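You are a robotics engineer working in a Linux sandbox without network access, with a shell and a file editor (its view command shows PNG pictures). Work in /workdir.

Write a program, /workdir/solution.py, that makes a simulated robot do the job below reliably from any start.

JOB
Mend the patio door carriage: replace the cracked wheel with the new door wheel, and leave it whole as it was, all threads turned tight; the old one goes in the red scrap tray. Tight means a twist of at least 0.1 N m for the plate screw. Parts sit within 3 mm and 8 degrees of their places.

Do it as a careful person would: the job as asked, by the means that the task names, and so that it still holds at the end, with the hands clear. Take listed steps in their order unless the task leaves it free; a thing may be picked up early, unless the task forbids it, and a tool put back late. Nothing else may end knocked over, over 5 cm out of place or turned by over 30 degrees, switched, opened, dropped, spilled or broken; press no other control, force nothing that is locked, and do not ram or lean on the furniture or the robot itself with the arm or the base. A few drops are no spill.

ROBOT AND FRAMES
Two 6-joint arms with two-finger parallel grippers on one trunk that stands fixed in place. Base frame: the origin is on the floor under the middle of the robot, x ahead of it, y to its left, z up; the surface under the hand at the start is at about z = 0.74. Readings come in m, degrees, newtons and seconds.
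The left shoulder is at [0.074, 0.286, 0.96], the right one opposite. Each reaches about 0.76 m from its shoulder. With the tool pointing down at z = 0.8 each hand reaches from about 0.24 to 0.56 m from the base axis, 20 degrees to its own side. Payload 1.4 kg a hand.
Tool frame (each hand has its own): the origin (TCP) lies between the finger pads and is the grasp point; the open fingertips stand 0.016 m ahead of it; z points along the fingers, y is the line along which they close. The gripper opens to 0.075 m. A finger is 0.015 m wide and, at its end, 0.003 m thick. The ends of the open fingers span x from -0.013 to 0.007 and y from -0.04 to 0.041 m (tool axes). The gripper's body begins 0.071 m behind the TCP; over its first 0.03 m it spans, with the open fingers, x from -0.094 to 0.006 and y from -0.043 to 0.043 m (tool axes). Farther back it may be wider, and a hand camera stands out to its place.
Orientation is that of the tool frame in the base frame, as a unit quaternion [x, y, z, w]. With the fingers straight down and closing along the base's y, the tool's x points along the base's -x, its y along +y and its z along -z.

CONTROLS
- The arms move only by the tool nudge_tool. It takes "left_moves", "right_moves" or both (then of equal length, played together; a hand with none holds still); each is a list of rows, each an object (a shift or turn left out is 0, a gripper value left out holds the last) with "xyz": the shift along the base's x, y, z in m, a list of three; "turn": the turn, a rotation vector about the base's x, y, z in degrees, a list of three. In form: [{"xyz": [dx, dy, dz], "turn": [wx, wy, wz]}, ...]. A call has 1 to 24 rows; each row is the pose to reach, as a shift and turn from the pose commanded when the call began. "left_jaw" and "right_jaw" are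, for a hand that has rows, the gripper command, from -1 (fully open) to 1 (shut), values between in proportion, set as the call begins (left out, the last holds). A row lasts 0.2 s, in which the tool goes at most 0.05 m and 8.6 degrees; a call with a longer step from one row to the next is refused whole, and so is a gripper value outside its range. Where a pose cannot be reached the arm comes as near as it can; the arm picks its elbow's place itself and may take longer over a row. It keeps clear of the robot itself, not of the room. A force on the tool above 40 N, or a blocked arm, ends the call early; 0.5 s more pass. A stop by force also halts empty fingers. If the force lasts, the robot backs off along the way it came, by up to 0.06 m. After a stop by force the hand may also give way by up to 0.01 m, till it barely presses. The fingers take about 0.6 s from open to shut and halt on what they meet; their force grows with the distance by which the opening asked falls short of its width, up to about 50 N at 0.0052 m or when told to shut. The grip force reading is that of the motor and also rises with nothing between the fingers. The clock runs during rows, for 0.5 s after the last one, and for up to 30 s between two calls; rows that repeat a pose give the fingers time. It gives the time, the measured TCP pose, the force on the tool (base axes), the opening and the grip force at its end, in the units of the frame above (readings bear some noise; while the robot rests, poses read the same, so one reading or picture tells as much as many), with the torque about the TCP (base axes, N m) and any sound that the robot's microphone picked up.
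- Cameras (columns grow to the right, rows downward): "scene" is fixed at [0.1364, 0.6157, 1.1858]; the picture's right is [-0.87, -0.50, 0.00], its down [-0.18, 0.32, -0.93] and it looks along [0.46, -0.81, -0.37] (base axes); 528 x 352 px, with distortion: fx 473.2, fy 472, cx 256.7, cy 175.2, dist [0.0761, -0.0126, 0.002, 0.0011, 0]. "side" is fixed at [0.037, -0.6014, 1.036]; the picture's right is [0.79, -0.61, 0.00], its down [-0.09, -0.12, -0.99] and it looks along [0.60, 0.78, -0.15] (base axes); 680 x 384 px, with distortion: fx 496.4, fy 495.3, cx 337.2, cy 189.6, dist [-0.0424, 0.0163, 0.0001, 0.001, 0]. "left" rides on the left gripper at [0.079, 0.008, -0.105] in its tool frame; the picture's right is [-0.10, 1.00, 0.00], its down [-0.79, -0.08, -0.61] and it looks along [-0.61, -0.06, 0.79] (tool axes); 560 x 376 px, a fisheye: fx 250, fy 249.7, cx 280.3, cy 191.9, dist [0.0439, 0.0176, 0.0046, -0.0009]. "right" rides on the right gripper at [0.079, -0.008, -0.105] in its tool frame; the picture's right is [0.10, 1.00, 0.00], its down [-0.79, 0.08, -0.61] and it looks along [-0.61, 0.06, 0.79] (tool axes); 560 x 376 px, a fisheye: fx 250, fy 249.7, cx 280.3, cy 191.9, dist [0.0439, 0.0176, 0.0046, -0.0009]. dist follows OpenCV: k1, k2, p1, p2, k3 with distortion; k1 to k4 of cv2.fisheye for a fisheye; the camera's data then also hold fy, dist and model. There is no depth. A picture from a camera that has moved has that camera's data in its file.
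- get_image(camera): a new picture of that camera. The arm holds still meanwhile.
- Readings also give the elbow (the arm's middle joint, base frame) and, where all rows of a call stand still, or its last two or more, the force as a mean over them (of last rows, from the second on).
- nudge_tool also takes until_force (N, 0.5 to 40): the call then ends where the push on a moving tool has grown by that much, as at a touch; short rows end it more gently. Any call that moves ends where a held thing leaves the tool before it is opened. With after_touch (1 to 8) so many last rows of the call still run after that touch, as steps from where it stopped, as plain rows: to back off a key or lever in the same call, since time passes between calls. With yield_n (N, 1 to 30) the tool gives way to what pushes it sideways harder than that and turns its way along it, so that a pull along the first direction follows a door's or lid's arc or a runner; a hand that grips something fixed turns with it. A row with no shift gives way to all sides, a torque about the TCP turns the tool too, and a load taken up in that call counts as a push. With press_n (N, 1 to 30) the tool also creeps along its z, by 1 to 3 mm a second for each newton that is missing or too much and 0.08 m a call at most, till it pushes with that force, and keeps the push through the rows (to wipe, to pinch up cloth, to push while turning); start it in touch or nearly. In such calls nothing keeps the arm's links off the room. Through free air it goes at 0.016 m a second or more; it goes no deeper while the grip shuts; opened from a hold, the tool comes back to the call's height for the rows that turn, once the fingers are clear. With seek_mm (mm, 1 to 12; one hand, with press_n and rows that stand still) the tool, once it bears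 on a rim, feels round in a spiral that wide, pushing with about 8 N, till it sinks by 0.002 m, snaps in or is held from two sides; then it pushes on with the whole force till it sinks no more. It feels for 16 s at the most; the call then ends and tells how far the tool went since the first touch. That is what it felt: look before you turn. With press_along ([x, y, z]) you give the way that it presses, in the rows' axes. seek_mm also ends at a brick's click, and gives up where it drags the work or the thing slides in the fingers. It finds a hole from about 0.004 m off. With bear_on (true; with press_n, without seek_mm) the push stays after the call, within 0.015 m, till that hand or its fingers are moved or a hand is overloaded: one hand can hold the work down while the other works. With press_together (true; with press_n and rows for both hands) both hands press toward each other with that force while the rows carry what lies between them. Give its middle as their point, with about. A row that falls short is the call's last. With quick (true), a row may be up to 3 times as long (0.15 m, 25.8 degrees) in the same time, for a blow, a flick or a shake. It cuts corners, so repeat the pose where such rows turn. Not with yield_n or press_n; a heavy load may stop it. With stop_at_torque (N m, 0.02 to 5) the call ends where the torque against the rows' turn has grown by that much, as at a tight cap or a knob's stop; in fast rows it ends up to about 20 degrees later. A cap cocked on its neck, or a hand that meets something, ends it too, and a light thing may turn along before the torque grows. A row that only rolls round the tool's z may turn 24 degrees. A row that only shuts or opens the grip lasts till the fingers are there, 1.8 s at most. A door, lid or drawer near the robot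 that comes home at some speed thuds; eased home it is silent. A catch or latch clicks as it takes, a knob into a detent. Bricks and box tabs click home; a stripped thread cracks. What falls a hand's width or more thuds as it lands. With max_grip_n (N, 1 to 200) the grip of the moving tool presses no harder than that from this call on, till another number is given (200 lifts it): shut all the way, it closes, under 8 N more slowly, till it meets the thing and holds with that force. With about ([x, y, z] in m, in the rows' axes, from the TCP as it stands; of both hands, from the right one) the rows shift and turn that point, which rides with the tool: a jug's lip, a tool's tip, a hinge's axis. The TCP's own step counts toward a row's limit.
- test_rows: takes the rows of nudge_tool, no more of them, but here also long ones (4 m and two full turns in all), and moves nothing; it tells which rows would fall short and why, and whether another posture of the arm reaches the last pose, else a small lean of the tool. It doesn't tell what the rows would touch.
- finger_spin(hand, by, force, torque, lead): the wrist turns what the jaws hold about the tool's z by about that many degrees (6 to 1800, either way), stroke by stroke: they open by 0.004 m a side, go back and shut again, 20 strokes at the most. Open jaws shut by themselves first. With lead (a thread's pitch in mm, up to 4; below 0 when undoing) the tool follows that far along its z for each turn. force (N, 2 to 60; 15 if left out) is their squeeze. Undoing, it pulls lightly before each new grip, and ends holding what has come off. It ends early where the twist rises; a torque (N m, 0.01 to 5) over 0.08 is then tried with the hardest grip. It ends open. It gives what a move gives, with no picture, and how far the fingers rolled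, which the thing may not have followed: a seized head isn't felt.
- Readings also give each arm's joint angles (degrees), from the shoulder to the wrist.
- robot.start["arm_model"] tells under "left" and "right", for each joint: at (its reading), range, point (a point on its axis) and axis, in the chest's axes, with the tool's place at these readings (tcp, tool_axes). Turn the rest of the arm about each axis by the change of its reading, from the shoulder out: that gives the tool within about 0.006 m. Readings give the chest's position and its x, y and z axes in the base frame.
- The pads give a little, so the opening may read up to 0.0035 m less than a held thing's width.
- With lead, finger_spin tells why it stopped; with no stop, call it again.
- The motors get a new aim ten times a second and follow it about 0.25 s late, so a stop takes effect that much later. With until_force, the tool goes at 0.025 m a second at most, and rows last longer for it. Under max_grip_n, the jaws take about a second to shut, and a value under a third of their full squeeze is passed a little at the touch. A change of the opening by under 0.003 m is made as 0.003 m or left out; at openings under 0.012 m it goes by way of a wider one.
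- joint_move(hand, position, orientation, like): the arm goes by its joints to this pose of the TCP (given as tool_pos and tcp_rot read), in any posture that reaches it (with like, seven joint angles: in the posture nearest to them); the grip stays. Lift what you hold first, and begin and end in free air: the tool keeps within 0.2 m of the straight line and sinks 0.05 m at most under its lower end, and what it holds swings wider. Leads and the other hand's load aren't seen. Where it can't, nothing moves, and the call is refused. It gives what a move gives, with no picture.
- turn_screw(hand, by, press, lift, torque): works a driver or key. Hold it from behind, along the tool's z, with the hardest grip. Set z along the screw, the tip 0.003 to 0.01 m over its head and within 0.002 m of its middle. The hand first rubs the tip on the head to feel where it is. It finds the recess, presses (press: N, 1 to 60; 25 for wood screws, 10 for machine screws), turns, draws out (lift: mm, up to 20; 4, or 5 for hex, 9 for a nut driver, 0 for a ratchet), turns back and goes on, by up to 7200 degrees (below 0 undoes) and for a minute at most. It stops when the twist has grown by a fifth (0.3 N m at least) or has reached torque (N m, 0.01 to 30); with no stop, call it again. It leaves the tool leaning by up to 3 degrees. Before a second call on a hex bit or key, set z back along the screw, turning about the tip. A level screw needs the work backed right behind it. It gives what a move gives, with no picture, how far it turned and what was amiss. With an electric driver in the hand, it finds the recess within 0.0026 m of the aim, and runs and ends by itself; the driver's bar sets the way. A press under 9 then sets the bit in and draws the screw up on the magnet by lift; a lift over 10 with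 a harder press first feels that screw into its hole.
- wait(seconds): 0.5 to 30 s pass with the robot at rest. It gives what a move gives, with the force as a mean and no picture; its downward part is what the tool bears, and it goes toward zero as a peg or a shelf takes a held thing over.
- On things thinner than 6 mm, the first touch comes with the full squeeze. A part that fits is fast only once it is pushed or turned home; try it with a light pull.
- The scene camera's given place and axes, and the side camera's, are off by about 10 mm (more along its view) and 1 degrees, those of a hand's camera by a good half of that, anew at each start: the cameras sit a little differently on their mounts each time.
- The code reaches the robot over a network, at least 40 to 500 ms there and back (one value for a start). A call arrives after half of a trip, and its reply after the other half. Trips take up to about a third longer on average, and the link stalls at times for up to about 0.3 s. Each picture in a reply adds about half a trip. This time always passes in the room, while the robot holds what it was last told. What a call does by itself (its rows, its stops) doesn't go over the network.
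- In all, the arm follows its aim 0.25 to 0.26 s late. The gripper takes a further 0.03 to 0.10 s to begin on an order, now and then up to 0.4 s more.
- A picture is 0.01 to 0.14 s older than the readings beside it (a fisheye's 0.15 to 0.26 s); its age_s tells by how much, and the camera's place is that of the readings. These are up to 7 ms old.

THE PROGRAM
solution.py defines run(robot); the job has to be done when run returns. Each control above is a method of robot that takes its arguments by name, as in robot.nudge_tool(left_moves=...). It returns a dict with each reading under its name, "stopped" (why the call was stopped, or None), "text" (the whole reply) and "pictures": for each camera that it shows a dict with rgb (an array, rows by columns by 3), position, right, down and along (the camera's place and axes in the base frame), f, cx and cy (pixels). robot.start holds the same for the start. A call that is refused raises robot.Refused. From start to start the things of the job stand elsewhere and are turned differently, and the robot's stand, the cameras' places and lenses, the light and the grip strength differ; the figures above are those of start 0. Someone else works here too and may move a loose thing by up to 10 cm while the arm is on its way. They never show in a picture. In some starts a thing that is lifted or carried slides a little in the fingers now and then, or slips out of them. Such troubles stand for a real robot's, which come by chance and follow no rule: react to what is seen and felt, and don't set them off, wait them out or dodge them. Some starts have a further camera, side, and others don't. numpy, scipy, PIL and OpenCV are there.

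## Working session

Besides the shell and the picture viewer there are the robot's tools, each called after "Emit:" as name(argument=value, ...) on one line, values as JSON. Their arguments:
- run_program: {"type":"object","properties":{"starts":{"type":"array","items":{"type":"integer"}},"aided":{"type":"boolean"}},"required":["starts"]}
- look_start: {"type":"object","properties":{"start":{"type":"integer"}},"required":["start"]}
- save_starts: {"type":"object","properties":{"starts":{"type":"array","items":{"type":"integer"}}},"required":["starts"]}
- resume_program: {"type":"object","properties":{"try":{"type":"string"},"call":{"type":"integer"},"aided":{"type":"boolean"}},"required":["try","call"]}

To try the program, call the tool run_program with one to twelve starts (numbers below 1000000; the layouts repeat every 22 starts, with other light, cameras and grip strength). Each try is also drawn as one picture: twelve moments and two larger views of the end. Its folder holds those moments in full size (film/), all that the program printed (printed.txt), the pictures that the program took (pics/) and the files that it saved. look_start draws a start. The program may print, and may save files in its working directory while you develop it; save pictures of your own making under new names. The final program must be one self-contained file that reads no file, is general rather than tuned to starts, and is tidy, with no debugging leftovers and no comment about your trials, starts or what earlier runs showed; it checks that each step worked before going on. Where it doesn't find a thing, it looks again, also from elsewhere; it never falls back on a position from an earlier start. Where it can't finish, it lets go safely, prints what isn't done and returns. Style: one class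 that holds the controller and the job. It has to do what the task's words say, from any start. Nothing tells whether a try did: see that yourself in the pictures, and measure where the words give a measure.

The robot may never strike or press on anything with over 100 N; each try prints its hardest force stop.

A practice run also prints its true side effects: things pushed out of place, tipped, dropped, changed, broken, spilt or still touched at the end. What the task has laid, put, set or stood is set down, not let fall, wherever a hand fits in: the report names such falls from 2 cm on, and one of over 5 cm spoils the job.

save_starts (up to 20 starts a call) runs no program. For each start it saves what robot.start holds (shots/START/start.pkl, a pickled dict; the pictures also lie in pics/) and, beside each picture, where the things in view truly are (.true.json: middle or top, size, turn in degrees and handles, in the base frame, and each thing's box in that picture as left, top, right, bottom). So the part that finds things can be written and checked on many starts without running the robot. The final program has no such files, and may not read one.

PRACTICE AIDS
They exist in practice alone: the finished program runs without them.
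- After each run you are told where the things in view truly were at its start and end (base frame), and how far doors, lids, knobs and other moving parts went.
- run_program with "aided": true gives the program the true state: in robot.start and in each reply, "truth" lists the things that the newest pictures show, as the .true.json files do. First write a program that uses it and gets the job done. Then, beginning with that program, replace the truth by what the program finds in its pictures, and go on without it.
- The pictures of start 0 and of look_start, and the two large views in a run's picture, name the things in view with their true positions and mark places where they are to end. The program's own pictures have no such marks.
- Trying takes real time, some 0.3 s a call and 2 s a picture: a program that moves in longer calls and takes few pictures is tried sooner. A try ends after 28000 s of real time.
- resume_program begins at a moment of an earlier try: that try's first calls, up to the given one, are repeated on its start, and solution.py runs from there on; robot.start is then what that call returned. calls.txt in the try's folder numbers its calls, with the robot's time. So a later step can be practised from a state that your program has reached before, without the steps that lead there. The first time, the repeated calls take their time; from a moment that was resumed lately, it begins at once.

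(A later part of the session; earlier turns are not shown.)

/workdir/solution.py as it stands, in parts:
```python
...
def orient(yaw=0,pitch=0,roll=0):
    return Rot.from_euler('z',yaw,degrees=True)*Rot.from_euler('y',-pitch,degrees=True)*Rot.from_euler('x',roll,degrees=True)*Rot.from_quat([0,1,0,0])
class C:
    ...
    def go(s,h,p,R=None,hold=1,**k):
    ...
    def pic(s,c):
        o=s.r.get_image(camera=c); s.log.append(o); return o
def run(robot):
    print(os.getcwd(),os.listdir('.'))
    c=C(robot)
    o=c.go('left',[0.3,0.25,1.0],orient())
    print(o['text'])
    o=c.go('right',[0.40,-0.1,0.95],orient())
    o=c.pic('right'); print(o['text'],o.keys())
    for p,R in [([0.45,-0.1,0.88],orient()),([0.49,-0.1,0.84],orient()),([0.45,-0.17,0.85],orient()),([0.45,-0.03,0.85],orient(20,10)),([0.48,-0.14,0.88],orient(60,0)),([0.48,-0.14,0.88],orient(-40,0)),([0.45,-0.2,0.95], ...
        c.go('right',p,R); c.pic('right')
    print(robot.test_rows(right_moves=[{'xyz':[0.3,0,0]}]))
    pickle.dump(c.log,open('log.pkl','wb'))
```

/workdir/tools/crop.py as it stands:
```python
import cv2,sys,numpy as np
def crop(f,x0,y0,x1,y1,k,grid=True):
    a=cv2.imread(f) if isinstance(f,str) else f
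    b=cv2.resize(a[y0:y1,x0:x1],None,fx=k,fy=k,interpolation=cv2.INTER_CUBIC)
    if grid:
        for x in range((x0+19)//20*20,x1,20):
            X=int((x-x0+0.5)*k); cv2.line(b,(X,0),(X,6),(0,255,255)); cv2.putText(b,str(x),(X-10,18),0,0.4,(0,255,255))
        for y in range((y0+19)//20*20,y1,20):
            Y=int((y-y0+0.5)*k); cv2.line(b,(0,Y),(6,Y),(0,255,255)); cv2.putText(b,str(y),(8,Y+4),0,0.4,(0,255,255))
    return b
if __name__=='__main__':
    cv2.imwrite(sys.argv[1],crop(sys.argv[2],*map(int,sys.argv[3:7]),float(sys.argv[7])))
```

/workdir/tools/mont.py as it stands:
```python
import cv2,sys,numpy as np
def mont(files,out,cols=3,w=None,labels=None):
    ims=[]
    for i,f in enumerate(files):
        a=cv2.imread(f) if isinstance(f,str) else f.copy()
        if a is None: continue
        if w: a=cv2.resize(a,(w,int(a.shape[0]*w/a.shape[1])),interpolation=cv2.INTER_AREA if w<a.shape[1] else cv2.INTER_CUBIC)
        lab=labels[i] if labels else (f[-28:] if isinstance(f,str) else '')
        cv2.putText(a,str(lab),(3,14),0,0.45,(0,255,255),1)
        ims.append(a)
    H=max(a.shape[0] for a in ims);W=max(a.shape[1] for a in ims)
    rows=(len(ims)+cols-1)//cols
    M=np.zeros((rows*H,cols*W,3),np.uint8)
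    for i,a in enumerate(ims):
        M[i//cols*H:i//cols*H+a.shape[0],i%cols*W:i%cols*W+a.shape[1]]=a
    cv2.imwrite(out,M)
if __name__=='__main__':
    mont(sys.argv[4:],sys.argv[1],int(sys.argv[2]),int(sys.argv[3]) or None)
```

View /workdir/view/a.png

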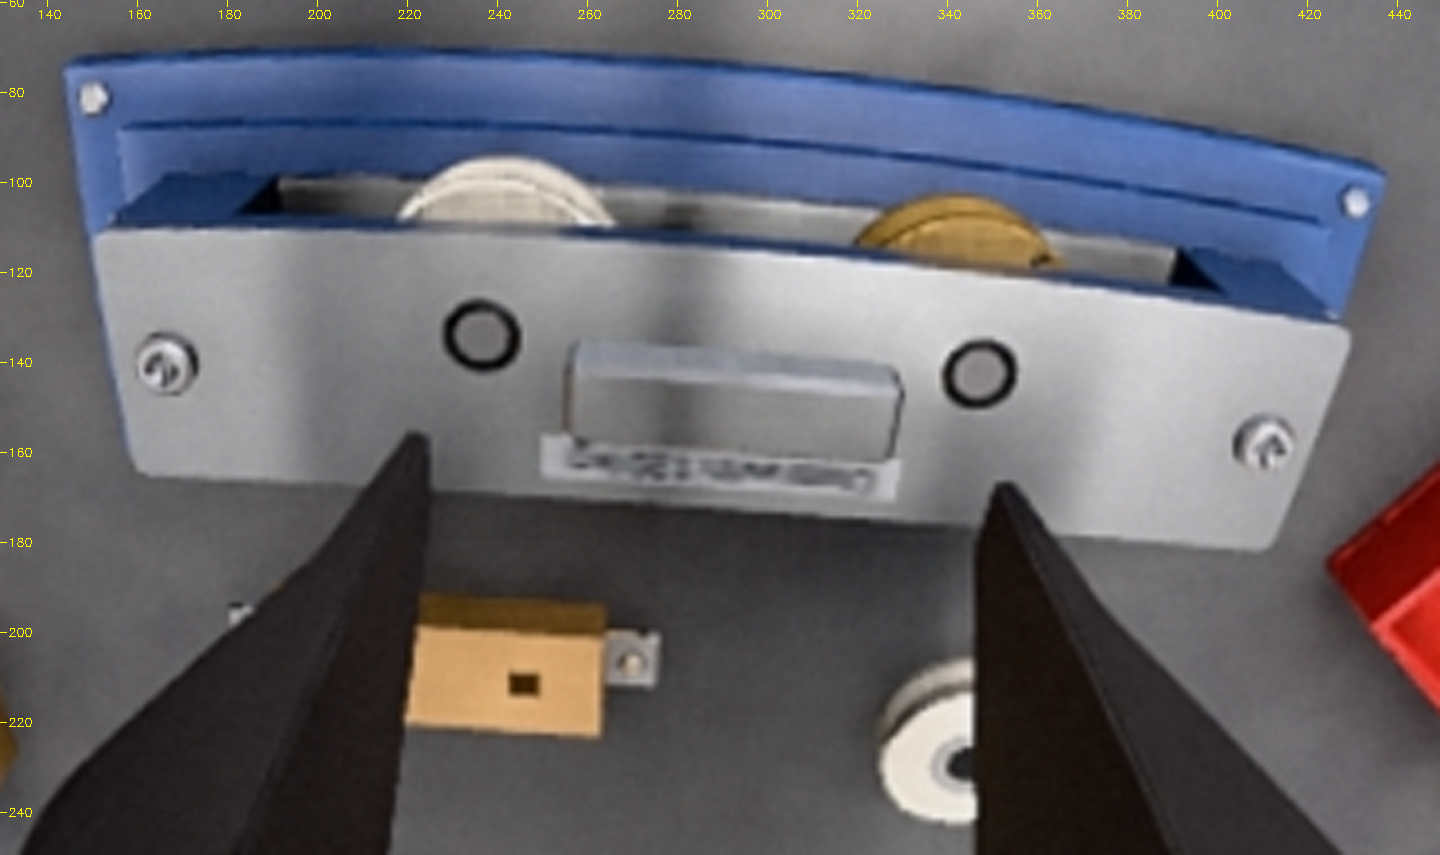

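```bash
cd /workdir; python3 - <<'E'
src=open('solution.py').read()
src=src[:src.index('def run(robot)')]
open('tools/probe_head.py','w').write(src)
src+='''
def run(robot):
    c=C(robot)
    c.go('left',[0.3,0.25,1.0],orient())
    for p,R in [([0.40,-0.1,0.9],orient()),([0.42,-0.1,0.80],orient(0,25)),([0.43,-0.17,0.79],orient(0,30)),([0.43,-0.17,0.85],orient(0,0)),([0.48,-0.2,0.85],orient(80,10)),([0.49,-0.22,0.81],orient(80,20)),([0.53,-0.16,0.83],orient(40,0)),([0.56,-0.16,0.82],orient(0,10)),([0.56,-0.08,0.82],orient(10,10)),([0.45,-0.2,0.9],orient(0,0)),([0.53,-0.34,0.87],orient(0,20)),([0.53,-0.34,0.85],orient(0,45)),([0.5,-0.3,0.88],orient(-30,30)),([0.5,-0.4,0.88],orient(40,30)),([0.3,-0.35,0.95],orient())]:
        c.go('right',p,R); c.pic('right')
    for p,R in [([0.40,0.1,0.9],orient(-30)),([0.45,-0.02,0.85],orient(-40,10)),([0.48,0.02,0.82],orient(-80,20)),([0.46,-0.06,0.82],orient(0,0)),([0.50,-0.06,0.85],orient(-60,20)),([0.50,-0.15,0.87],orient(-60,45)),([0.53,-0.22,0.87],orient(-70,55))]:
        c.go('left',p,R); c.pic('left')
    pickle.dump(c.log,open('log.pkl','wb'))
'''
open('solution.py','w').write(src)
E
```

```text
(no output)
```

Emit:
run_program(starts=[0])

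```text
start 0: the program ran to its end; ended at 58 s after 45 calls; force stops 0; side effects: none; picture: runs/004_start0/film.png
truly, at the start (base frame, m): door wheel middle [0.6, -0.029, 0.748], turned 132.0 degrees; door wheel middle [0.484, -0.14, 0.764], turned -90.0 degrees; side plate middle [0.49, -0.1, 0.788], turned -90.0 degrees; plate screw middle [0.49, -0.006, 0.782], turned -90.0 degrees; plate screw middle [0.49, -0.194, 0.782], turned -90.0 degrees; cracked wheel middle [0.484, -0.06, 0.764], turned -90.0 degrees; red scrap tray top [0.536, 0.13, 0.744], turned -34.0 degrees; carriage body middle [0.49, -0.1, 0.767], turned -90.0 degrees; scrap tray middle [0.536, 0.13, 0.754], turned -124.0 degrees; electric cross screwdriver middle [0.6, -0.343, 0.899], turned -94.0 degrees; way bar (green end pushed in: it drives in; red: o middle [0.595, -0.343, 0.848], slid to 0.005 (shut -0.005, open 0.005); electric cross screwdriver shaft middle [0.6, -0.344, 0.795], turned to -0.0 degrees (shut 0.0, open 360.0); tool block middle [0.601, -0.344, 0.775], turned -94.0 degrees
truly, at the end (base frame, m): door wheel middle [0.6, -0.029, 0.748], turned 132.0 degrees; door wheel middle [0.484, -0.14, 0.764], turned -90.0 degrees; side plate middle [0.49, -0.1, 0.788], turned -90.0 degrees; plate screw middle [0.49, -0.006, 0.782], turned -90.0 degrees; plate screw middle [0.49, -0.194, 0.782], turned -90.0 degrees; cracked wheel middle [0.484, -0.06, 0.764], turned -90.0 degrees; red scrap tray top [0.536, 0.13, 0.744], turned -34.0 degrees; carriage body middle [0.49, -0.1, 0.767], turned -90.0 degrees; way bar (green end pushed in: it drives in; red: o middle [0.599, -0.349, 0.848], slid to 0.005 (shut -0.005, open 0.005); electric cross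 screwdriver middle [0.603, -0.346, 0.899], turned -43.0 degrees; electric cross screwdriver shaft middle [0.601, -0.344, 0.795], turned to -50.2 degrees (shut 0.0, open 360.0); tool block middle [0.601, -0.344, 0.775], turned -94.0 degrees; leaflet middle [0.822, -0.029, 0.873], turned -101.0 degrees; scrap tray middle [0.536, 0.13, 0.754], turned -124.0 degrees
truly, parts that move: way bar (green end pushed in: it drives in; red: o slides from -5 (shut) to 5 (open) mm: 5 at the start, 5 to 5 on the way, 5 at the end; electric cross screwdriver shaft turns from 0 (shut) to 360 (open) degrees: -0 at the start, -50.2 to -0 on the way, -50.2 at the end
left [0.3  0.25 1.  ] err [ 0.3  0.4 -3.1] [0.23 0.11 0.11] F [-0.4, 0.2, 0.1] None [] 2.3 1.01
right [ 0.4 -0.1  0.9] err [-1.3 -0.7  0.5] [ 0.34 -0.11  0.34] F [-2.6, -1.5, 0.4] None [] 4.4 0.95
right [ 0.42 -0.1   0.8 ] err [ 0.6  1.6 -1.2] [0.22 0.4  0.05] F [0.8, 1.2, -0.2] None [] 6.6 0.88
right [ 0.43 -0.17  0.79] err [-0.1  0.2 -1.3] [-0.38  0.34 -0.34] F [0.2, -0.1, -1.0] None [] 8.5 0.69
right [ 0.43 -0.17  0.85] err [-0.4 -0.2  0.3] [-0.11  0.    0.  ] F [-3.5, -1.2, 0.5] None [] 10.7 0.83
right [ 0.48 -0.2   0.85] err [ 0.2  0.4 -1.7] [-0.53  0.28 -0.08] F [0.0, 0.3, -0.5] None [] 14.8 1.56
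right [ 0.49 -0.22  0.81] err [3.7 1.1 5.9] [-0.4  -0.44 -0.39] F [-0.6, 0.2, 0.6] None [] 16.4 0.59
right [ 0.53 -0.16  0.83] err [6.1 0.5 0.9] [ 1.42 -2.9   1.47] F [-2.8, -1.2, -0.5] None [] 19.0 0.97
right [ 0.56 -0.16  0.82] err [-4.  -2.4 -3.6] [-0.13 -0.33  1.48] F [6.0, 2.1, -0.2] None [] 21.6 1.0
right [ 0.56 -0.08  0.82] err [ -0.8 -41.7   1.4] [ 0.42 -1.57 -3.99] F [-3.0, -0.8, 0.6] None [] 23.2 0.58
right [ 0.45 -0.2   0.9 ] err [  0.3 -39.7  -0.1] [-0.69 -1.61 -3.67] F [2.6, 0.6, 1.3] None [] 25.8 1.05
right [ 0.53 -0.34  0.87] err [ -0.5 -32.    9.4] [ 1.73 -1.79 -1.91] F [-2.3, 2.9, 2.7] None [] 28.1 1.27
right [ 0.53 -0.34  0.85] err [ -3.1 -43.7  -3.7] [ 1.99 -0.43 -3.02] F [1.1, -0.1, -1.0] None [] 30.4 1.5
right [ 0.5  -0.3   0.88] err [ -4.  -44.9   1.5] [ 0.56 -1.78 -3.44] F [-2.1, 0.4, -0.8] None [] 32.9 0.97
right [ 0.5  -0.4   0.88] err [ -3.7 -42.4   0.4] [ 1.25  0.18 -3.7 ] F [-3.6, 2.3, -0.4] None [] 36.5 1.47
right [ 0.3  -0.35  0.95] err [  1.  -43.9  -2. ] [-0.34 -1.15 -3.55] F [0.7, -2.1, 0.4] None [] 39.5 1.15
left [0.4 0.1 0.9] err [-1.2 -0.3  0.5] [0.06 0.22 0.34] F [-1.9, 1.1, -0.7] None [] 42.1 0.96
left [ 0.45 -0.02  0.85] err [ 0.8 -0.9  4. ] [-0.32  0.    0.56] F [-2.2, 1.6, 0.2] None [] 44.4 0.88
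left [0.48 0.02 0.82] err [-1.   0.3 -3.2] [0.36 0.18 0.19] F [2.4, -1.1, 0.0] None [] 47.3 1.12
left [ 0.46 -0.06  0.82] err [ 5.4 40.6 -2.4] [ -6.3   -6.54 -36.65] F [0.8, 0.9, -0.6] None [] 49.9 1.09
left [ 0.5  -0.06  0.85] err [ 7.7 37.9 -5.2] [ -2.79  -8.84 -36.16] F [0.1, -0.1, -0.3] None [] 53.3 1.48
left [ 0.5  -0.15  0.87] err [ 9.7 39.5 -5. ] [  4.73 -21.66 -30.27] F [1.6, -0.7, 0.6] None [] 55.5 0.82
left [ 0.53 -0.22  0.87] err [10.1 40.5  0.7] [  1.95 -26.99 -25.93] F [-3.9, 3.2, 0.0] None [] 57.3 0.66
```

```bash
cd /workdir; python3 - <<'E'
import sys,glob; sys.path.insert(0,'tools')
from mont import mont
fs=sorted(f for f in glob.glob('runs/004_start0/pics/*.png') if '000_' not in f)
print([f[-13:] for f in fs])
mont([fs[i] for i in (1,2,4,5,6,7,10,11,12,13,17,21)],'view/a.png',3)
E
```

```text
['003_right.png', '006_right.png', '008_right.png', '010_right.png', '013_right.png', '015_right.png', '017_right.png', '020_right.png', '022_right.png', '024_right.png', '027_right.png', '029_right.png', '031_right.png', '034_right.png', '036_right.png', '/039_left.png', '/041_left.png', '/044_left.png', '/046_left.png', '/049_left.png', '/051_left.png', '/053_left.png']
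```

View /workdir/view/a.png

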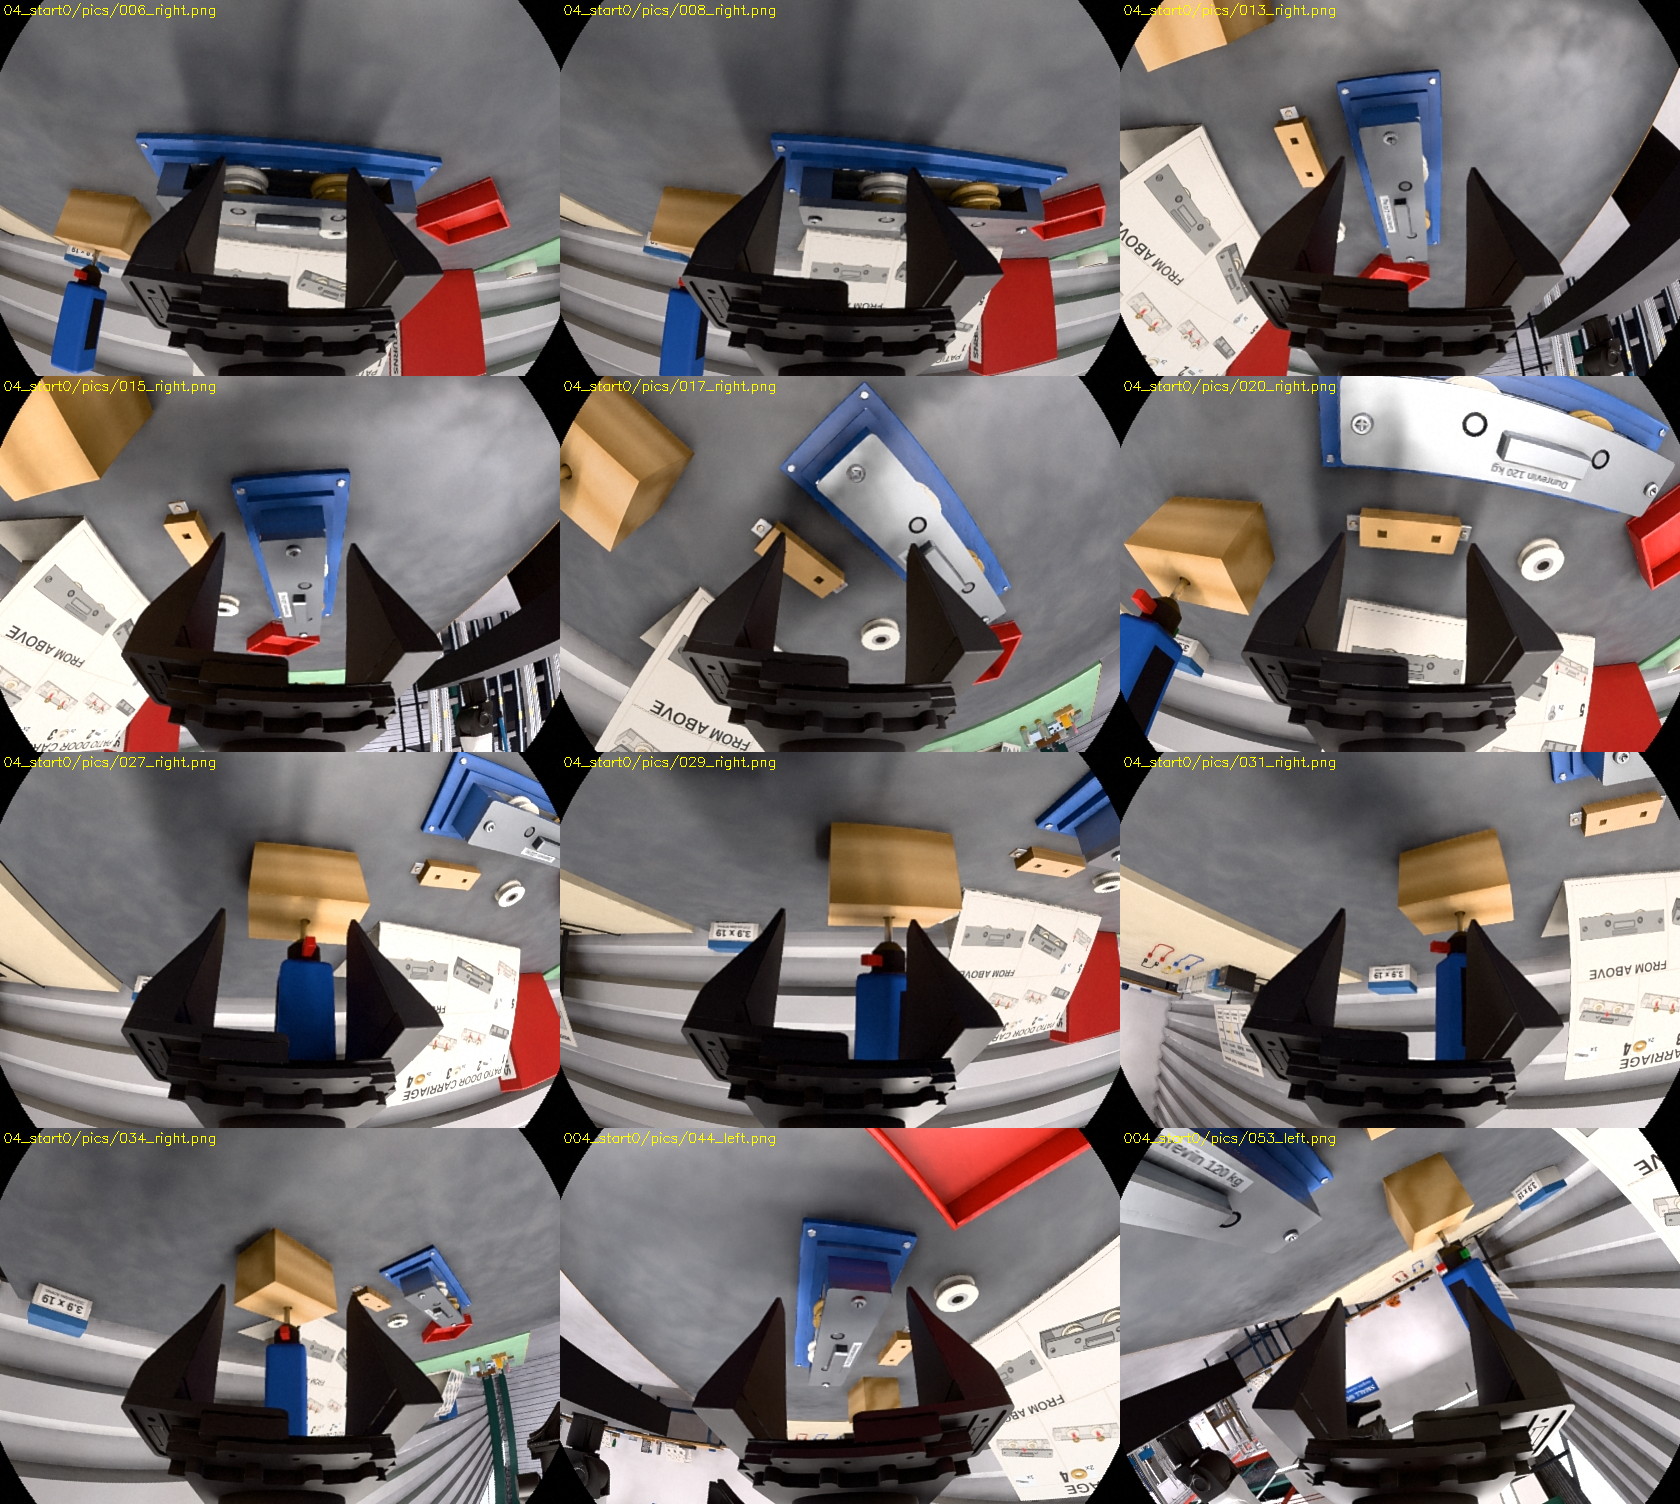

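```bash
cd /workdir; mkdir -p src; cat > tools/base.py <<'E'
import numpy as np, cv2, json, glob, pickle, sys
from scipy.spatial.transform import Rotation as Rot
from scipy.optimize import least_squares
np.set_printoptions(precision=4,suppress=True,linewidth=170)
def load(f):
    d=json.load(open(f[:-4]+'.json'))
    d['rgb']=cv2.imread(f)[...,::-1].copy()
    return d
def campose(p):
    T=np.eye(4); R=np.array([p['right'],p['down'],p['along']]).T
    T[:3,:3]=Rot.from_matrix(R).as_matrix(); T[:3,3]=p['position']; return T
def proj(p,T,P):
    Q=(np.asarray(P,float)-T[:3,3])@T[:3,:3]
    k=p['dist']
    if p['model']=='fisheye':
        r=np.hypot(Q[...,0],Q[...,1])+1e-12; t=np.arctan2(r,Q[...,2]); t2=t*t
        s=t*(1+t2*(k[0]+t2*(k[1]+t2*(k[2]+t2*k[3]))))/r
        x,y=Q[...,0]*s,Q[...,1]*s
    else:
        a,b=Q[...,0]/Q[...,2],Q[...,1]/Q[...,2]; r2=a*a+b*b; s=1+r2*(k[0]+r2*(k[1]+r2*k[4]))
        x=a*s+2*k[2]*a*b+k[3]*(r2+2*a*a); y=b*s+k[2]*(r2+2*b*b)+2*k[3]*a*b
    return np.stack([p['f']*x+p['cx'],p['fy']*y+p['cy']],-1)
def ray(p,T,uv):
    uv=np.asarray(uv,float); x=(uv[...,0]-p['cx'])/p['f']; y=(uv[...,1]-p['cy'])/p['fy']; k=p['dist']
    if p['model']=='fisheye':
        d=np.hypot(x,y)+1e-12; t=d.copy()
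        for _ in range(20):
            t2=t*t; t=d/(1+t2*(k[0]+t2*(k[1]+t2*(k[2]+t2*k[3]))))
        v=np.stack([x/d*np.sin(t),y/d*np.sin(t),np.cos(t)],-1)
    else:
        a,b=x.copy(),y.copy()
        for _ in range(10):
            r2=a*a+b*b; s=1+r2*(k[0]+r2*(k[1]+r2*k[4]))
            a,b=(x-2*k[2]*a*b-k[3]*(r2+2*a*a))/s,(y-k[2]*(r2+2*b*b)-2*k[3]*a*b)/s
        v=np.stack([a,b,np.ones_like(a)],-1); v/=np.linalg.norm(v,axis=-1,keepdims=True)
    return v@T[:3,:3].T
def onplane(p,T,uv,z,ax=2):
    d=ray(p,T,uv); return T[:3,3]+d*((z-T[ax,3])/d[...,ax])[...,None]
def mv(T,x):
    U=T.copy(); U[:3,:3]=Rot.from_rotvec(x[3:6]).as_matrix()@T[:3,:3]; U[:3,3]+=x[:3]; return U
def pnp(p,T,P,uv):
    r=least_squares(lambda x:(proj(p,mv(T,x),P)-uv).ravel(),np.zeros(6),x_scale=0.01)
    return mv(T,r.x),r.x,r.fun
E
python3 - <<'E'
import sys; sys.path.insert(0,'tools')
from base import *
p=load('runs/003_start0/pics/008_right.png'); T=campose(p); T[:3,3]-=[0.49,-0.1,0.74]
P=[[-.023,-.105,.045],[-.023,.105,.045],[.023,-.105,.045],[.023,.105,.045],[-.006,-.04,.045],[-.006,.04,.045],[0,-.094,.049],[0,.094,.049]]
uv=[[150.3,110.3],[430.3,132],[159,165],[412,182],[236.3,134],[347.3,142.7],[166,141],[410.5,158]]
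U,x,f=pnp(p,T,P,np.array(uv)); print(x[:3],np.degrees(x[3:]),f)
print('base',onplane(p,U,[[143.5,75.5],[437,100]],.008),onplane(p,U,[[150,81],[431,104.5]],.01))
print('step',onplane(p,U,[[156,88],[424,109]],.014))
print('end',onplane(p,U,[[167,98.5],[191,99],[391,114],[413,117]],.014))
print('rib',onplane(p,U,[[256,142],[330,147.5],[256,156],[328,162]],.057))
print('strip',onplane(p,U,[[263.5,200],[262.5,223.5],[242.5,209],[249,214]],.014))
E
python3 - <<'E'
import sys; sys.path.insert(0,'/workdir/tools')
from crop import crop
import cv2,numpy as np
a=crop('/workdir/runs/004_start0/pics/008_right.png',200,125,380,245,4.4)
b=crop('/workdir/runs/004_start0/pics/015_right.png',150,85,330+30,205,4.4)
c=crop('/workdir/runs/004_start0/pics/020_right.png',190,10,460+120,220,4.4)[:,:a.shape[1]+b.shape[1]]
cv2.imwrite('/workdir/view/a.png',np.vstack([np.hstack([a,b]),c]))
E
```

```text
[ 0.0078 -0.0037  0.0074] [-1.0336  2.8669 -1.5661] [-0.0876 -0.0779 -0.4973 -0.2347  0.502   0.0153 -0.2721 -0.0542  0.3908 -0.1478 -0.312  -0.5993 -0.5503  0.2499  0.8239  0.8851]
base [[-0.0433 -0.128   0.008 ]
 [-0.0427  0.128   0.008 ]] [[-0.0386 -0.1212  0.01  ]
 [-0.0378  0.1218  0.01  ]]
step [[-0.0331 -0.1141  0.014 ]
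 [-0.0333  0.1135  0.014 ]]
end [[-0.0238 -0.1049  0.014 ]
 [-0.0232 -0.0834  0.014 ]
 [-0.0238  0.0834  0.014 ]
 [-0.0245  0.1049  0.014 ]]
rib [[-0.0057 -0.0249  0.057 ]
 [-0.0056  0.0252  0.057 ]
 [ 0.0049 -0.0247  0.057 ]
 [ 0.0055  0.0257  0.057 ]]
strip [[ 0.0742 -0.0201  0.014 ]
 [ 0.1054 -0.0202  0.014 ]
 [ 0.0874 -0.0411  0.014 ]
 [ 0.0934 -0.0345  0.014 ]]Traceback (most recent call last):
  File "<stdin>", line 7, in <module>
    return _nx.concatenate(arrs, 0, dtype=dtype, casting=casting)
           ~~~~~~~~~~~~~~~^^^^^^^^^^^^^^^^^^^^^^^^^^^^^^^^^^^^^^^
ValueError: all the input array dimensions except for the concatenation axis must match exactly, but along dimension 1, the array at index 0 has size 1716 and the array at index 1 has size 1628
```

View /workdir/view/a.png

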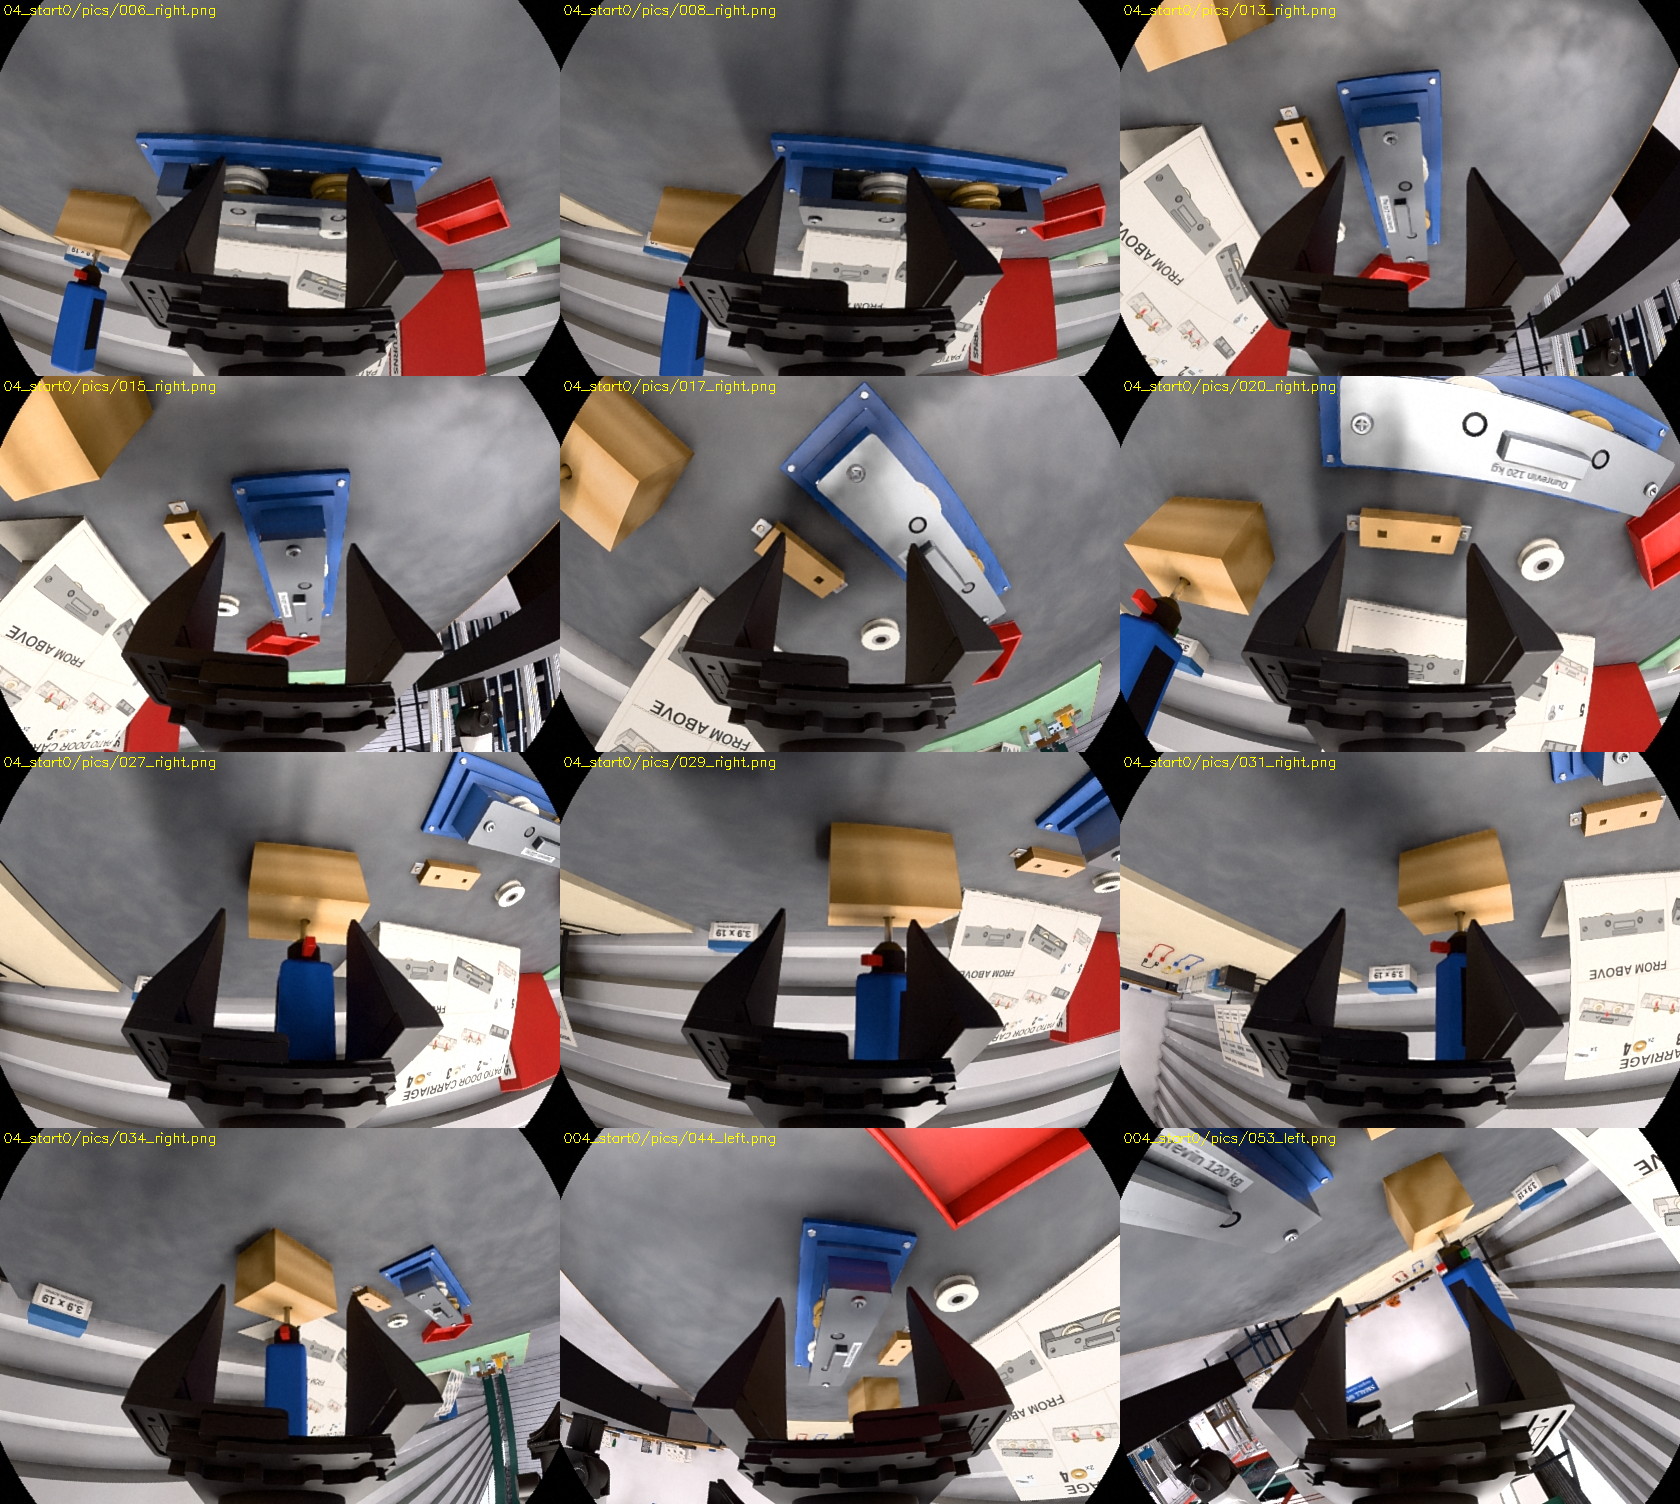

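```bash
cd /workdir; python3 - <<'E'
src=open('tools/probe_head.py').read()
src+='''
def run(robot):
    c=C(robot)
    h='right'
    p0=np.array([0.48,-0.1,0.86]); R=orient(20,15)
    c.go('left',[0.3,0.25,1.0],orient())
    c.go(h,p0,R)
    log=[]
    def step(d,rows=None):
        rows=rows or [{'xyz':list(d)}]
        o=robot.nudge_tool(right_moves=rows); c.cp[h]=c.cp[h]+np.array(rows[-1]['xyz'])
        e=np.array(o[h+'_tool_pos'])-p0
        er=(Rot.from_quat(o[h+'_tcp_rot'])*R.inv()).as_rotvec(degrees=True)
        print('cmd',np.round((c.cp[h]-p0)*1000,1),'got',np.round(e*1000,1),np.round(er,1),o[h+'_wrist_force'],o['clock'])
    for i in range(2):
        o=robot.wait(seconds=1); print(o[h+'_tool_pos'])
    for ax in range(3):
        for sg in [1]*5+[-1]*10+[1]*5:
            d=np.zeros(3); d[ax]=sg*0.001; step(d)
    print('dither')
    rng=np.random.default_rng(0)
    for k in range(5):
        d=rng.normal(size=3)*0.02
        step(d); step(-d)
        rows=[{'xyz':list(np.array([1,0.6,1])*0.008*(1-i/10)*(-1)**i),'turn':list(np.array([1,-1,1])*1.5*(1-i/10)*(-1)**i)} for i in range(11)]
        step(None,rows)
'''
open('solution.py','w').write(src)
E
```

```text
(no output)
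```

Emit:
run_program(starts=[0])

```text
start 0: the program crashed; ended at 83 s after 77 calls; force stops 0; side effects: none; picture: runs/005_start0/film.png
truly, at the start (base frame, m): door wheel middle [0.6, -0.029, 0.748], turned 132.0 degrees; door wheel middle [0.484, -0.14, 0.764], turned -90.0 degrees; side plate middle [0.49, -0.1, 0.788], turned -90.0 degrees; plate screw middle [0.49, -0.006, 0.782], turned -90.0 degrees; plate screw middle [0.49, -0.194, 0.782], turned -90.0 degrees; cracked wheel middle [0.484, -0.06, 0.764], turned -90.0 degrees; red scrap tray top [0.536, 0.13, 0.744], turned -34.0 degrees; carriage body middle [0.49, -0.1, 0.767], turned -90.0 degrees; scrap tray middle [0.536, 0.13, 0.754], turned -124.0 degrees; electric cross screwdriver middle [0.6, -0.343, 0.899], turned -94.0 degrees; way bar (green end pushed in: it drives in; red: o middle [0.595, -0.343, 0.848], slid to 0.005 (shut -0.005, open 0.005); electric cross screwdriver shaft middle [0.6, -0.344, 0.795], turned to -0.0 degrees (shut 0.0, open 360.0); tool block middle [0.601, -0.344, 0.775], turned -94.0 degrees
truly, at the end (base frame, m): door wheel middle [0.6, -0.029, 0.748], turned 132.0 degrees; door wheel middle [0.484, -0.14, 0.764], turned -90.0 degrees; side plate middle [0.49, -0.1, 0.788], turned -90.0 degrees; plate screw middle [0.49, -0.006, 0.782], turned -90.0 degrees; plate screw middle [0.49, -0.194, 0.782], turned -90.0 degrees; cracked wheel middle [0.484, -0.06, 0.764], turned -90.0 degrees; red scrap tray top [0.536, 0.13, 0.744], turned -34.0 degrees; carriage body middle [0.49, -0.1, 0.767], turned -90.0 degrees; scrap tray middle [0.536, 0.13, 0.754], turned -124.0 degrees; way bar (green end pushed in: it drives in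; red: o middle [0.595, -0.343, 0.848], slid to 0.005 (shut -0.005, open 0.005); electric cross screwdriver middle [0.6, -0.343, 0.899], turned -94.0 degrees; electric cross screwdriver shaft middle [0.6, -0.344, 0.795], turned to -0.0 degrees (shut 0.0, open 360.0); tool block middle [0.601, -0.344, 0.775], turned -94.0 degrees; leaflet middle [0.822, -0.029, 0.873], turned -101.0 degrees
truly, parts that move: way bar (green end pushed in: it drives in; red: o slides from -5 (shut) to 5 (open) mm: 5 at the start, 5 to 5 on the way, 5 at the end; electric cross screwdriver shaft turns from 0 (shut) to 360 (open) degrees: -0 at the start, -0 to -0 on the way, -0 at the end
3.5
cmd [0. 0. 0.] got [ 0.7 -1.1  1.5] [ 0.2 -0.   0. ] [-1.8, 0.1, 0.4] 54.4
cmd [ 0.  0. -1.] got [ 0.4 -0.6  1.6] [ 0.1 -0.   0.1] [0.2, 0.6, 0.3] 55.4
cmd [ 0.  0. -2.] got [ 1.1 -0.8  1.1] [ 0.2 -0.1  0. ] [0.8, -0.5, 1.0] 56.3
cmd [ 0.  0. -3.] got [ 0.5 -0.5 -0.6] [ 0.2 -0.1  0. ] [0.4, 0.6, 0.8] 57.2
cmd [ 0.  0. -4.] got [ 0.6 -1.4 -1.3] [ 0.2 -0.1  0. ] [3.0, 1.2, -0.6] 58.2
cmd [ 0.  0. -5.] got [ 0.5 -0.6 -1.7] [ 0.2 -0.1  0.1] [0.2, -0.6, 0.5] 59.1
cmd [ 0.  0. -4.] got [ 0.5 -0.6 -1.7] [ 0.2 -0.1  0.1] [-0.5, 0.3, 1.0] 60.0
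cmd [ 0.  0. -3.] got [ 0.6 -1.  -1.7] [ 0.2 -0.1  0. ] [0.1, 0.7, -0.1] 61.0
cmd [ 0.  0. -2.] got [ 0.3 -0.8 -1.6] [ 0.2 -0.   0. ] [-1.0, 0.1, -1.7] 61.9
cmd [ 0.  0. -1.] got [ 0.  -1.4 -1.3] [0.1 0.1 0. ] [-1.6, -1.1, -0.3] 62.9
cmd [0. 0. 0.] got [-0.6 -1.4 -1.2] [ 0.   0.1 -0. ] [-0.7, -0.4, 0.7] 63.8
dither
cmd [ 2.5 -2.6 12.8] got [ 1.5 -2.6 10.5] [-0.1  0.2 -0. ] [-0.8, 0.5, -0.3] 64.7
cmd [0. 0. 0.] got [ 0.2 -1.3  1.4] [0.1 0.1 0.1] [0.1, 0.3, 0.4] 65.6
cmd [0. 0. 0.] got [ 0.4 -0.4 -0.3] [-0.1  0.1 -0.2] [-0.9, -0.1, -0.4] 68.5
cmd [  2.1 -10.7   7.2] got [ 2.2 -8.   4.4] [-0.1  0.1 -0.2] [0.1, 0.3, -0.1] 69.4
cmd [0. 0. 0.] got [ 1.1 -2.   3.6] [ 0.2 -0.1 -0.1] [-0.3, -0.7, 0.2] 70.3
cmd [0. 0. 0.] got [ 0.1 -0.9 -0.6] [ 0. -0. -0.] [-0.3, -0.7, 0.0] 73.2
cmd [ 26.1  18.9 -14.1] got [ 26.1  17.3 -12.9] [ 0.2 -0.4  0. ] [-3.4, -1.4, 0.0] 74.2
cmd [0. 0. 0.] got [-2.5 -0.7 -4.4] [-0.1  0.3 -0. ] [3.6, 2.5, 0.9] 75.1
cmd [0. 0. 0.] got [-0.7  0.2 -0.5] [-0.2  0.1 -0.1] [1.6, -0.6, 0.8] 78.0
cmd [-25.3 -12.5   0.8] got [-27.1 -13.    0.6] [-0.4  0.4 -0.2] [2.6, 1.3, 0.2] 78.9
cmd [0. 0. 0.] got [-2.6 -0.5  2.5] [-0.  -0.3 -0. ] [-4.4, -2.1, -1.1] 79.8
cmd [0. 0. 0.] got [-0.6 -0.6  0. ] [-0.1  0.2 -0. ] [-1.0, -0.7, 0.2] 82.7
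Traceback (most recent call last):
  File "solution.py", line 49, in run
    step(d); step(-d)
    ~~~~^^^
  File "solution.py", line 36, in step
    o=robot.nudge_tool(right_moves=rows); c.cp[h]=c.cp[h]+np.array(rows[-1]['xyz'])
Refused: row 1 steps farther than a row can; nothing moved
```

```bash
cd /workdir; sed -n 1,46p runs/005_start0/printed.txt | cut -c1-90
```

```text
left [0.3  0.25 1.  ] err [ 0.3  0.4 -3.1] [0.23 0.11 0.11] F [-0.4, 0.2, 0.1] None [] 2.3
right [ 0.48 -0.1   0.86] err [-3.9  1.9  0.4] [0.11 0.19 0.12] F [-1.1, -1.3, -0.2] None 
[0.4762, -0.0981, 0.8605]
[0.4762, -0.0981, 0.8605]
cmd [1. 0. 0.] got [-1.5  2.  -0.6] [0.1 0.1 0. ] [-0.9, -0.1, 0.4] 9.4
cmd [2. 0. 0.] got [1.1 1.2 0.6] [ 0.2 -0.1  0. ] [-1.6, -0.4, 0.2] 10.4
cmd [3. 0. 0.] got [2.6 1.  1.2] [ 0.2 -0.3 -0.1] [-1.1, -0.4, 0.0] 11.2
cmd [4. 0. 0.] got [3.7 1.6 0.1] [ 0.2 -0.3 -0.1] [-1.8, -0.9, -0.7] 12.1
cmd [5. 0. 0.] got [3.9 1.4 1.1] [ 0.2 -0.3 -0.1] [-0.6, 0.0, 0.5] 13.0
cmd [4. 0. 0.] got [4.  1.4 1.1] [ 0.2 -0.3 -0.1] [-0.4, -0.4, -1.1] 14.0
cmd [3. 0. 0.] got [4.  1.4 1.2] [ 0.2 -0.3 -0.1] [-0.8, 0.4, 0.5] 14.9
cmd [2. 0. 0.] got [3.4 1.4 0.8] [ 0.2 -0.1  0. ] [0.9, 0.7, 0.0] 15.8
cmd [1. 0. 0.] got [ 2.   0.9 -0.4] [ 0.   0.1 -0. ] [2.0, 1.2, 0.1] 16.8
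cmd [0. 0. 0.] got [ 0.   0.8 -1.7] [-0.1  0.3  0.1] [2.0, 1.4, -0.6] 17.7
cmd [-1.  0.  0.] got [-0.7 -0.1 -3. ] [-0.1  0.4 -0. ] [1.7, 1.0, 0.8] 18.6
cmd [-2.  0.  0.] got [-2.2  0.2 -3.1] [-0.2  0.4  0.1] [1.7, -0.1, 0.2] 19.5
cmd [-3.  0.  0.] got [-3.1 -0.1 -3.2] [-0.2  0.4  0.1] [2.9, -0.3, 0.0] 20.4
cmd [-4.  0.  0.] got [-4.1 -0.2 -2.7] [-0.2  0.4  0.1] [1.0, -0.1, -0.4] 21.4
cmd [-5.  0.  0.] got [-4.7 -0.4 -2.1] [-0.2  0.4  0.1] [1.3, 0.8, 0.3] 22.2
cmd [-4.  0.  0.] got [-4.2 -1.4 -1.7] [-0.1  0.4 -0. ] [0.5, 0.0, -0.3] 23.2
cmd [-3.  0.  0.] got [-4.6 -0.1 -1.9] [-0.2  0.4  0.2] [-2.2, -2.3, -0.4] 24.1
cmd [-2.  0.  0.] got [-2.1 -1.   0. ] [ 0.   0.2 -0. ] [-4.6, -1.5, -0.1] 25.0
cmd [-1.  0.  0.] got [-1.2 -0.9  1.2] [ 0.2 -0.   0. ] [-1.6, -0.8, -1.3] 25.9
cmd [0. 0. 0.] got [-0.1 -0.3  2.3] [ 0.2 -0.1  0. ] [-1.9, 0.0, -0.5] 26.8
cmd [0. 1. 0.] got [0.2 1.  2.5] [ 0.2 -0.3  0.1] [-0.1, 0.0, 0.4] 27.7
cmd [0. 2. 0.] got [0.7 2.2 1.8] [ 0.2 -0.3  0.2] [0.3, 0.1, 1.1] 28.6
cmd [0. 3. 0.] got [1.3 2.7 1.6] [ 0.2 -0.3  0.2] [-0.1, 0.0, -0.1] 29.6
cmd [0. 4. 0.] got [1.1 3.1 1.6] [ 0.2 -0.1  0.1] [-1.0, -0.8, -0.2] 30.5
cmd [0. 5. 0.] got [0.9 3.7 1.6] [ 0.2 -0.3  0.1] [-0.6, -0.3, -0.1] 31.4
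cmd [0. 4. 0.] got [1.1 3.2 1.7] [ 0.2 -0.3  0.1] [-0.3, 0.4, 0.3] 32.3
cmd [0. 3. 0.] got [1.1 3.2 1.7] [ 0.2 -0.3  0.1] [-0.5, -1.2, -0.4] 33.2
cmd [0. 2. 0.] got [1.8 1.7 1.3] [ 0.2 -0.1 -0.1] [1.3, 1.2, 0.3] 34.1
cmd [0. 1. 0.] got [0.1 1.5 0. ] [ 0.   0.1 -0. ] [1.0, 1.6, 0.3] 35.0
cmd [0. 0. 0.] got [-0.3  0.8 -1. ] [ 0.   0.2 -0. ] [1.7, 0.9, -0.1] 35.9
cmd [ 0. -1.  0.] got [-1.1 -0.2 -2.1] [-0.   0.3 -0. ] [1.3, 1.3, -0.6] 36.9
cmd [ 0. -2.  0.] got [-0.6 -1.3 -1.9] [-0.1  0.3 -0. ] [1.4, 1.1, -0.2] 37.9
cmd [ 0. -3.  0.] got [-0.2 -2.7 -2.3] [-0.1  0.3 -0.1] [0.0, 0.0, -0.1] 38.8
cmd [ 0. -4.  0.] got [-0.2 -2.9 -2.3] [-0.1  0.3 -0.1] [0.3, 1.9, 0.7] 39.6
cmd [ 0. -5.  0.] got [-1.6 -3.7 -2.8] [-0.1  0.4 -0.1] [0.5, 1.1, 0.3] 40.6
cmd [ 0. -4.  0.] got [-1.6 -3.5 -3.1] [-0.1  0.5 -0.1] [-1.0, -0.1, -0.5] 41.5
cmd [ 0. -3.  0.] got [-1.5 -3.2 -2.7] [-0.1  0.4 -0.1] [-0.4, -0.9, -0.6] 42.5
cmd [ 0. -2.  0.] got [ 0.2 -2.  -0.7] [ 0.   0.1 -0. ] [0.6, 0.5, -0.5] 43.4
cmd [ 0. -1.  0.] got [ 0.  -1.5 -0.9] [ 0.   0.1 -0. ] [-1.2, -0.2, -0.1] 44.3
cmd [0. 0. 0.] got [-0.1 -1.3 -0.8] [ 0.   0.1 -0. ] [-1.5, -0.8, 0.5] 45.2
cmd [0. 0. 1.] got [ 0.5 -1.3  0.4] [ 0.2 -0.   0. ] [1.0, 0.8, 0.5] 46.1
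cmd [0. 0. 2.] got [-0.6 -0.8  0.6] [0.  0.1 0.1] [-0.1, -0.4, -0.8] 47.0
```

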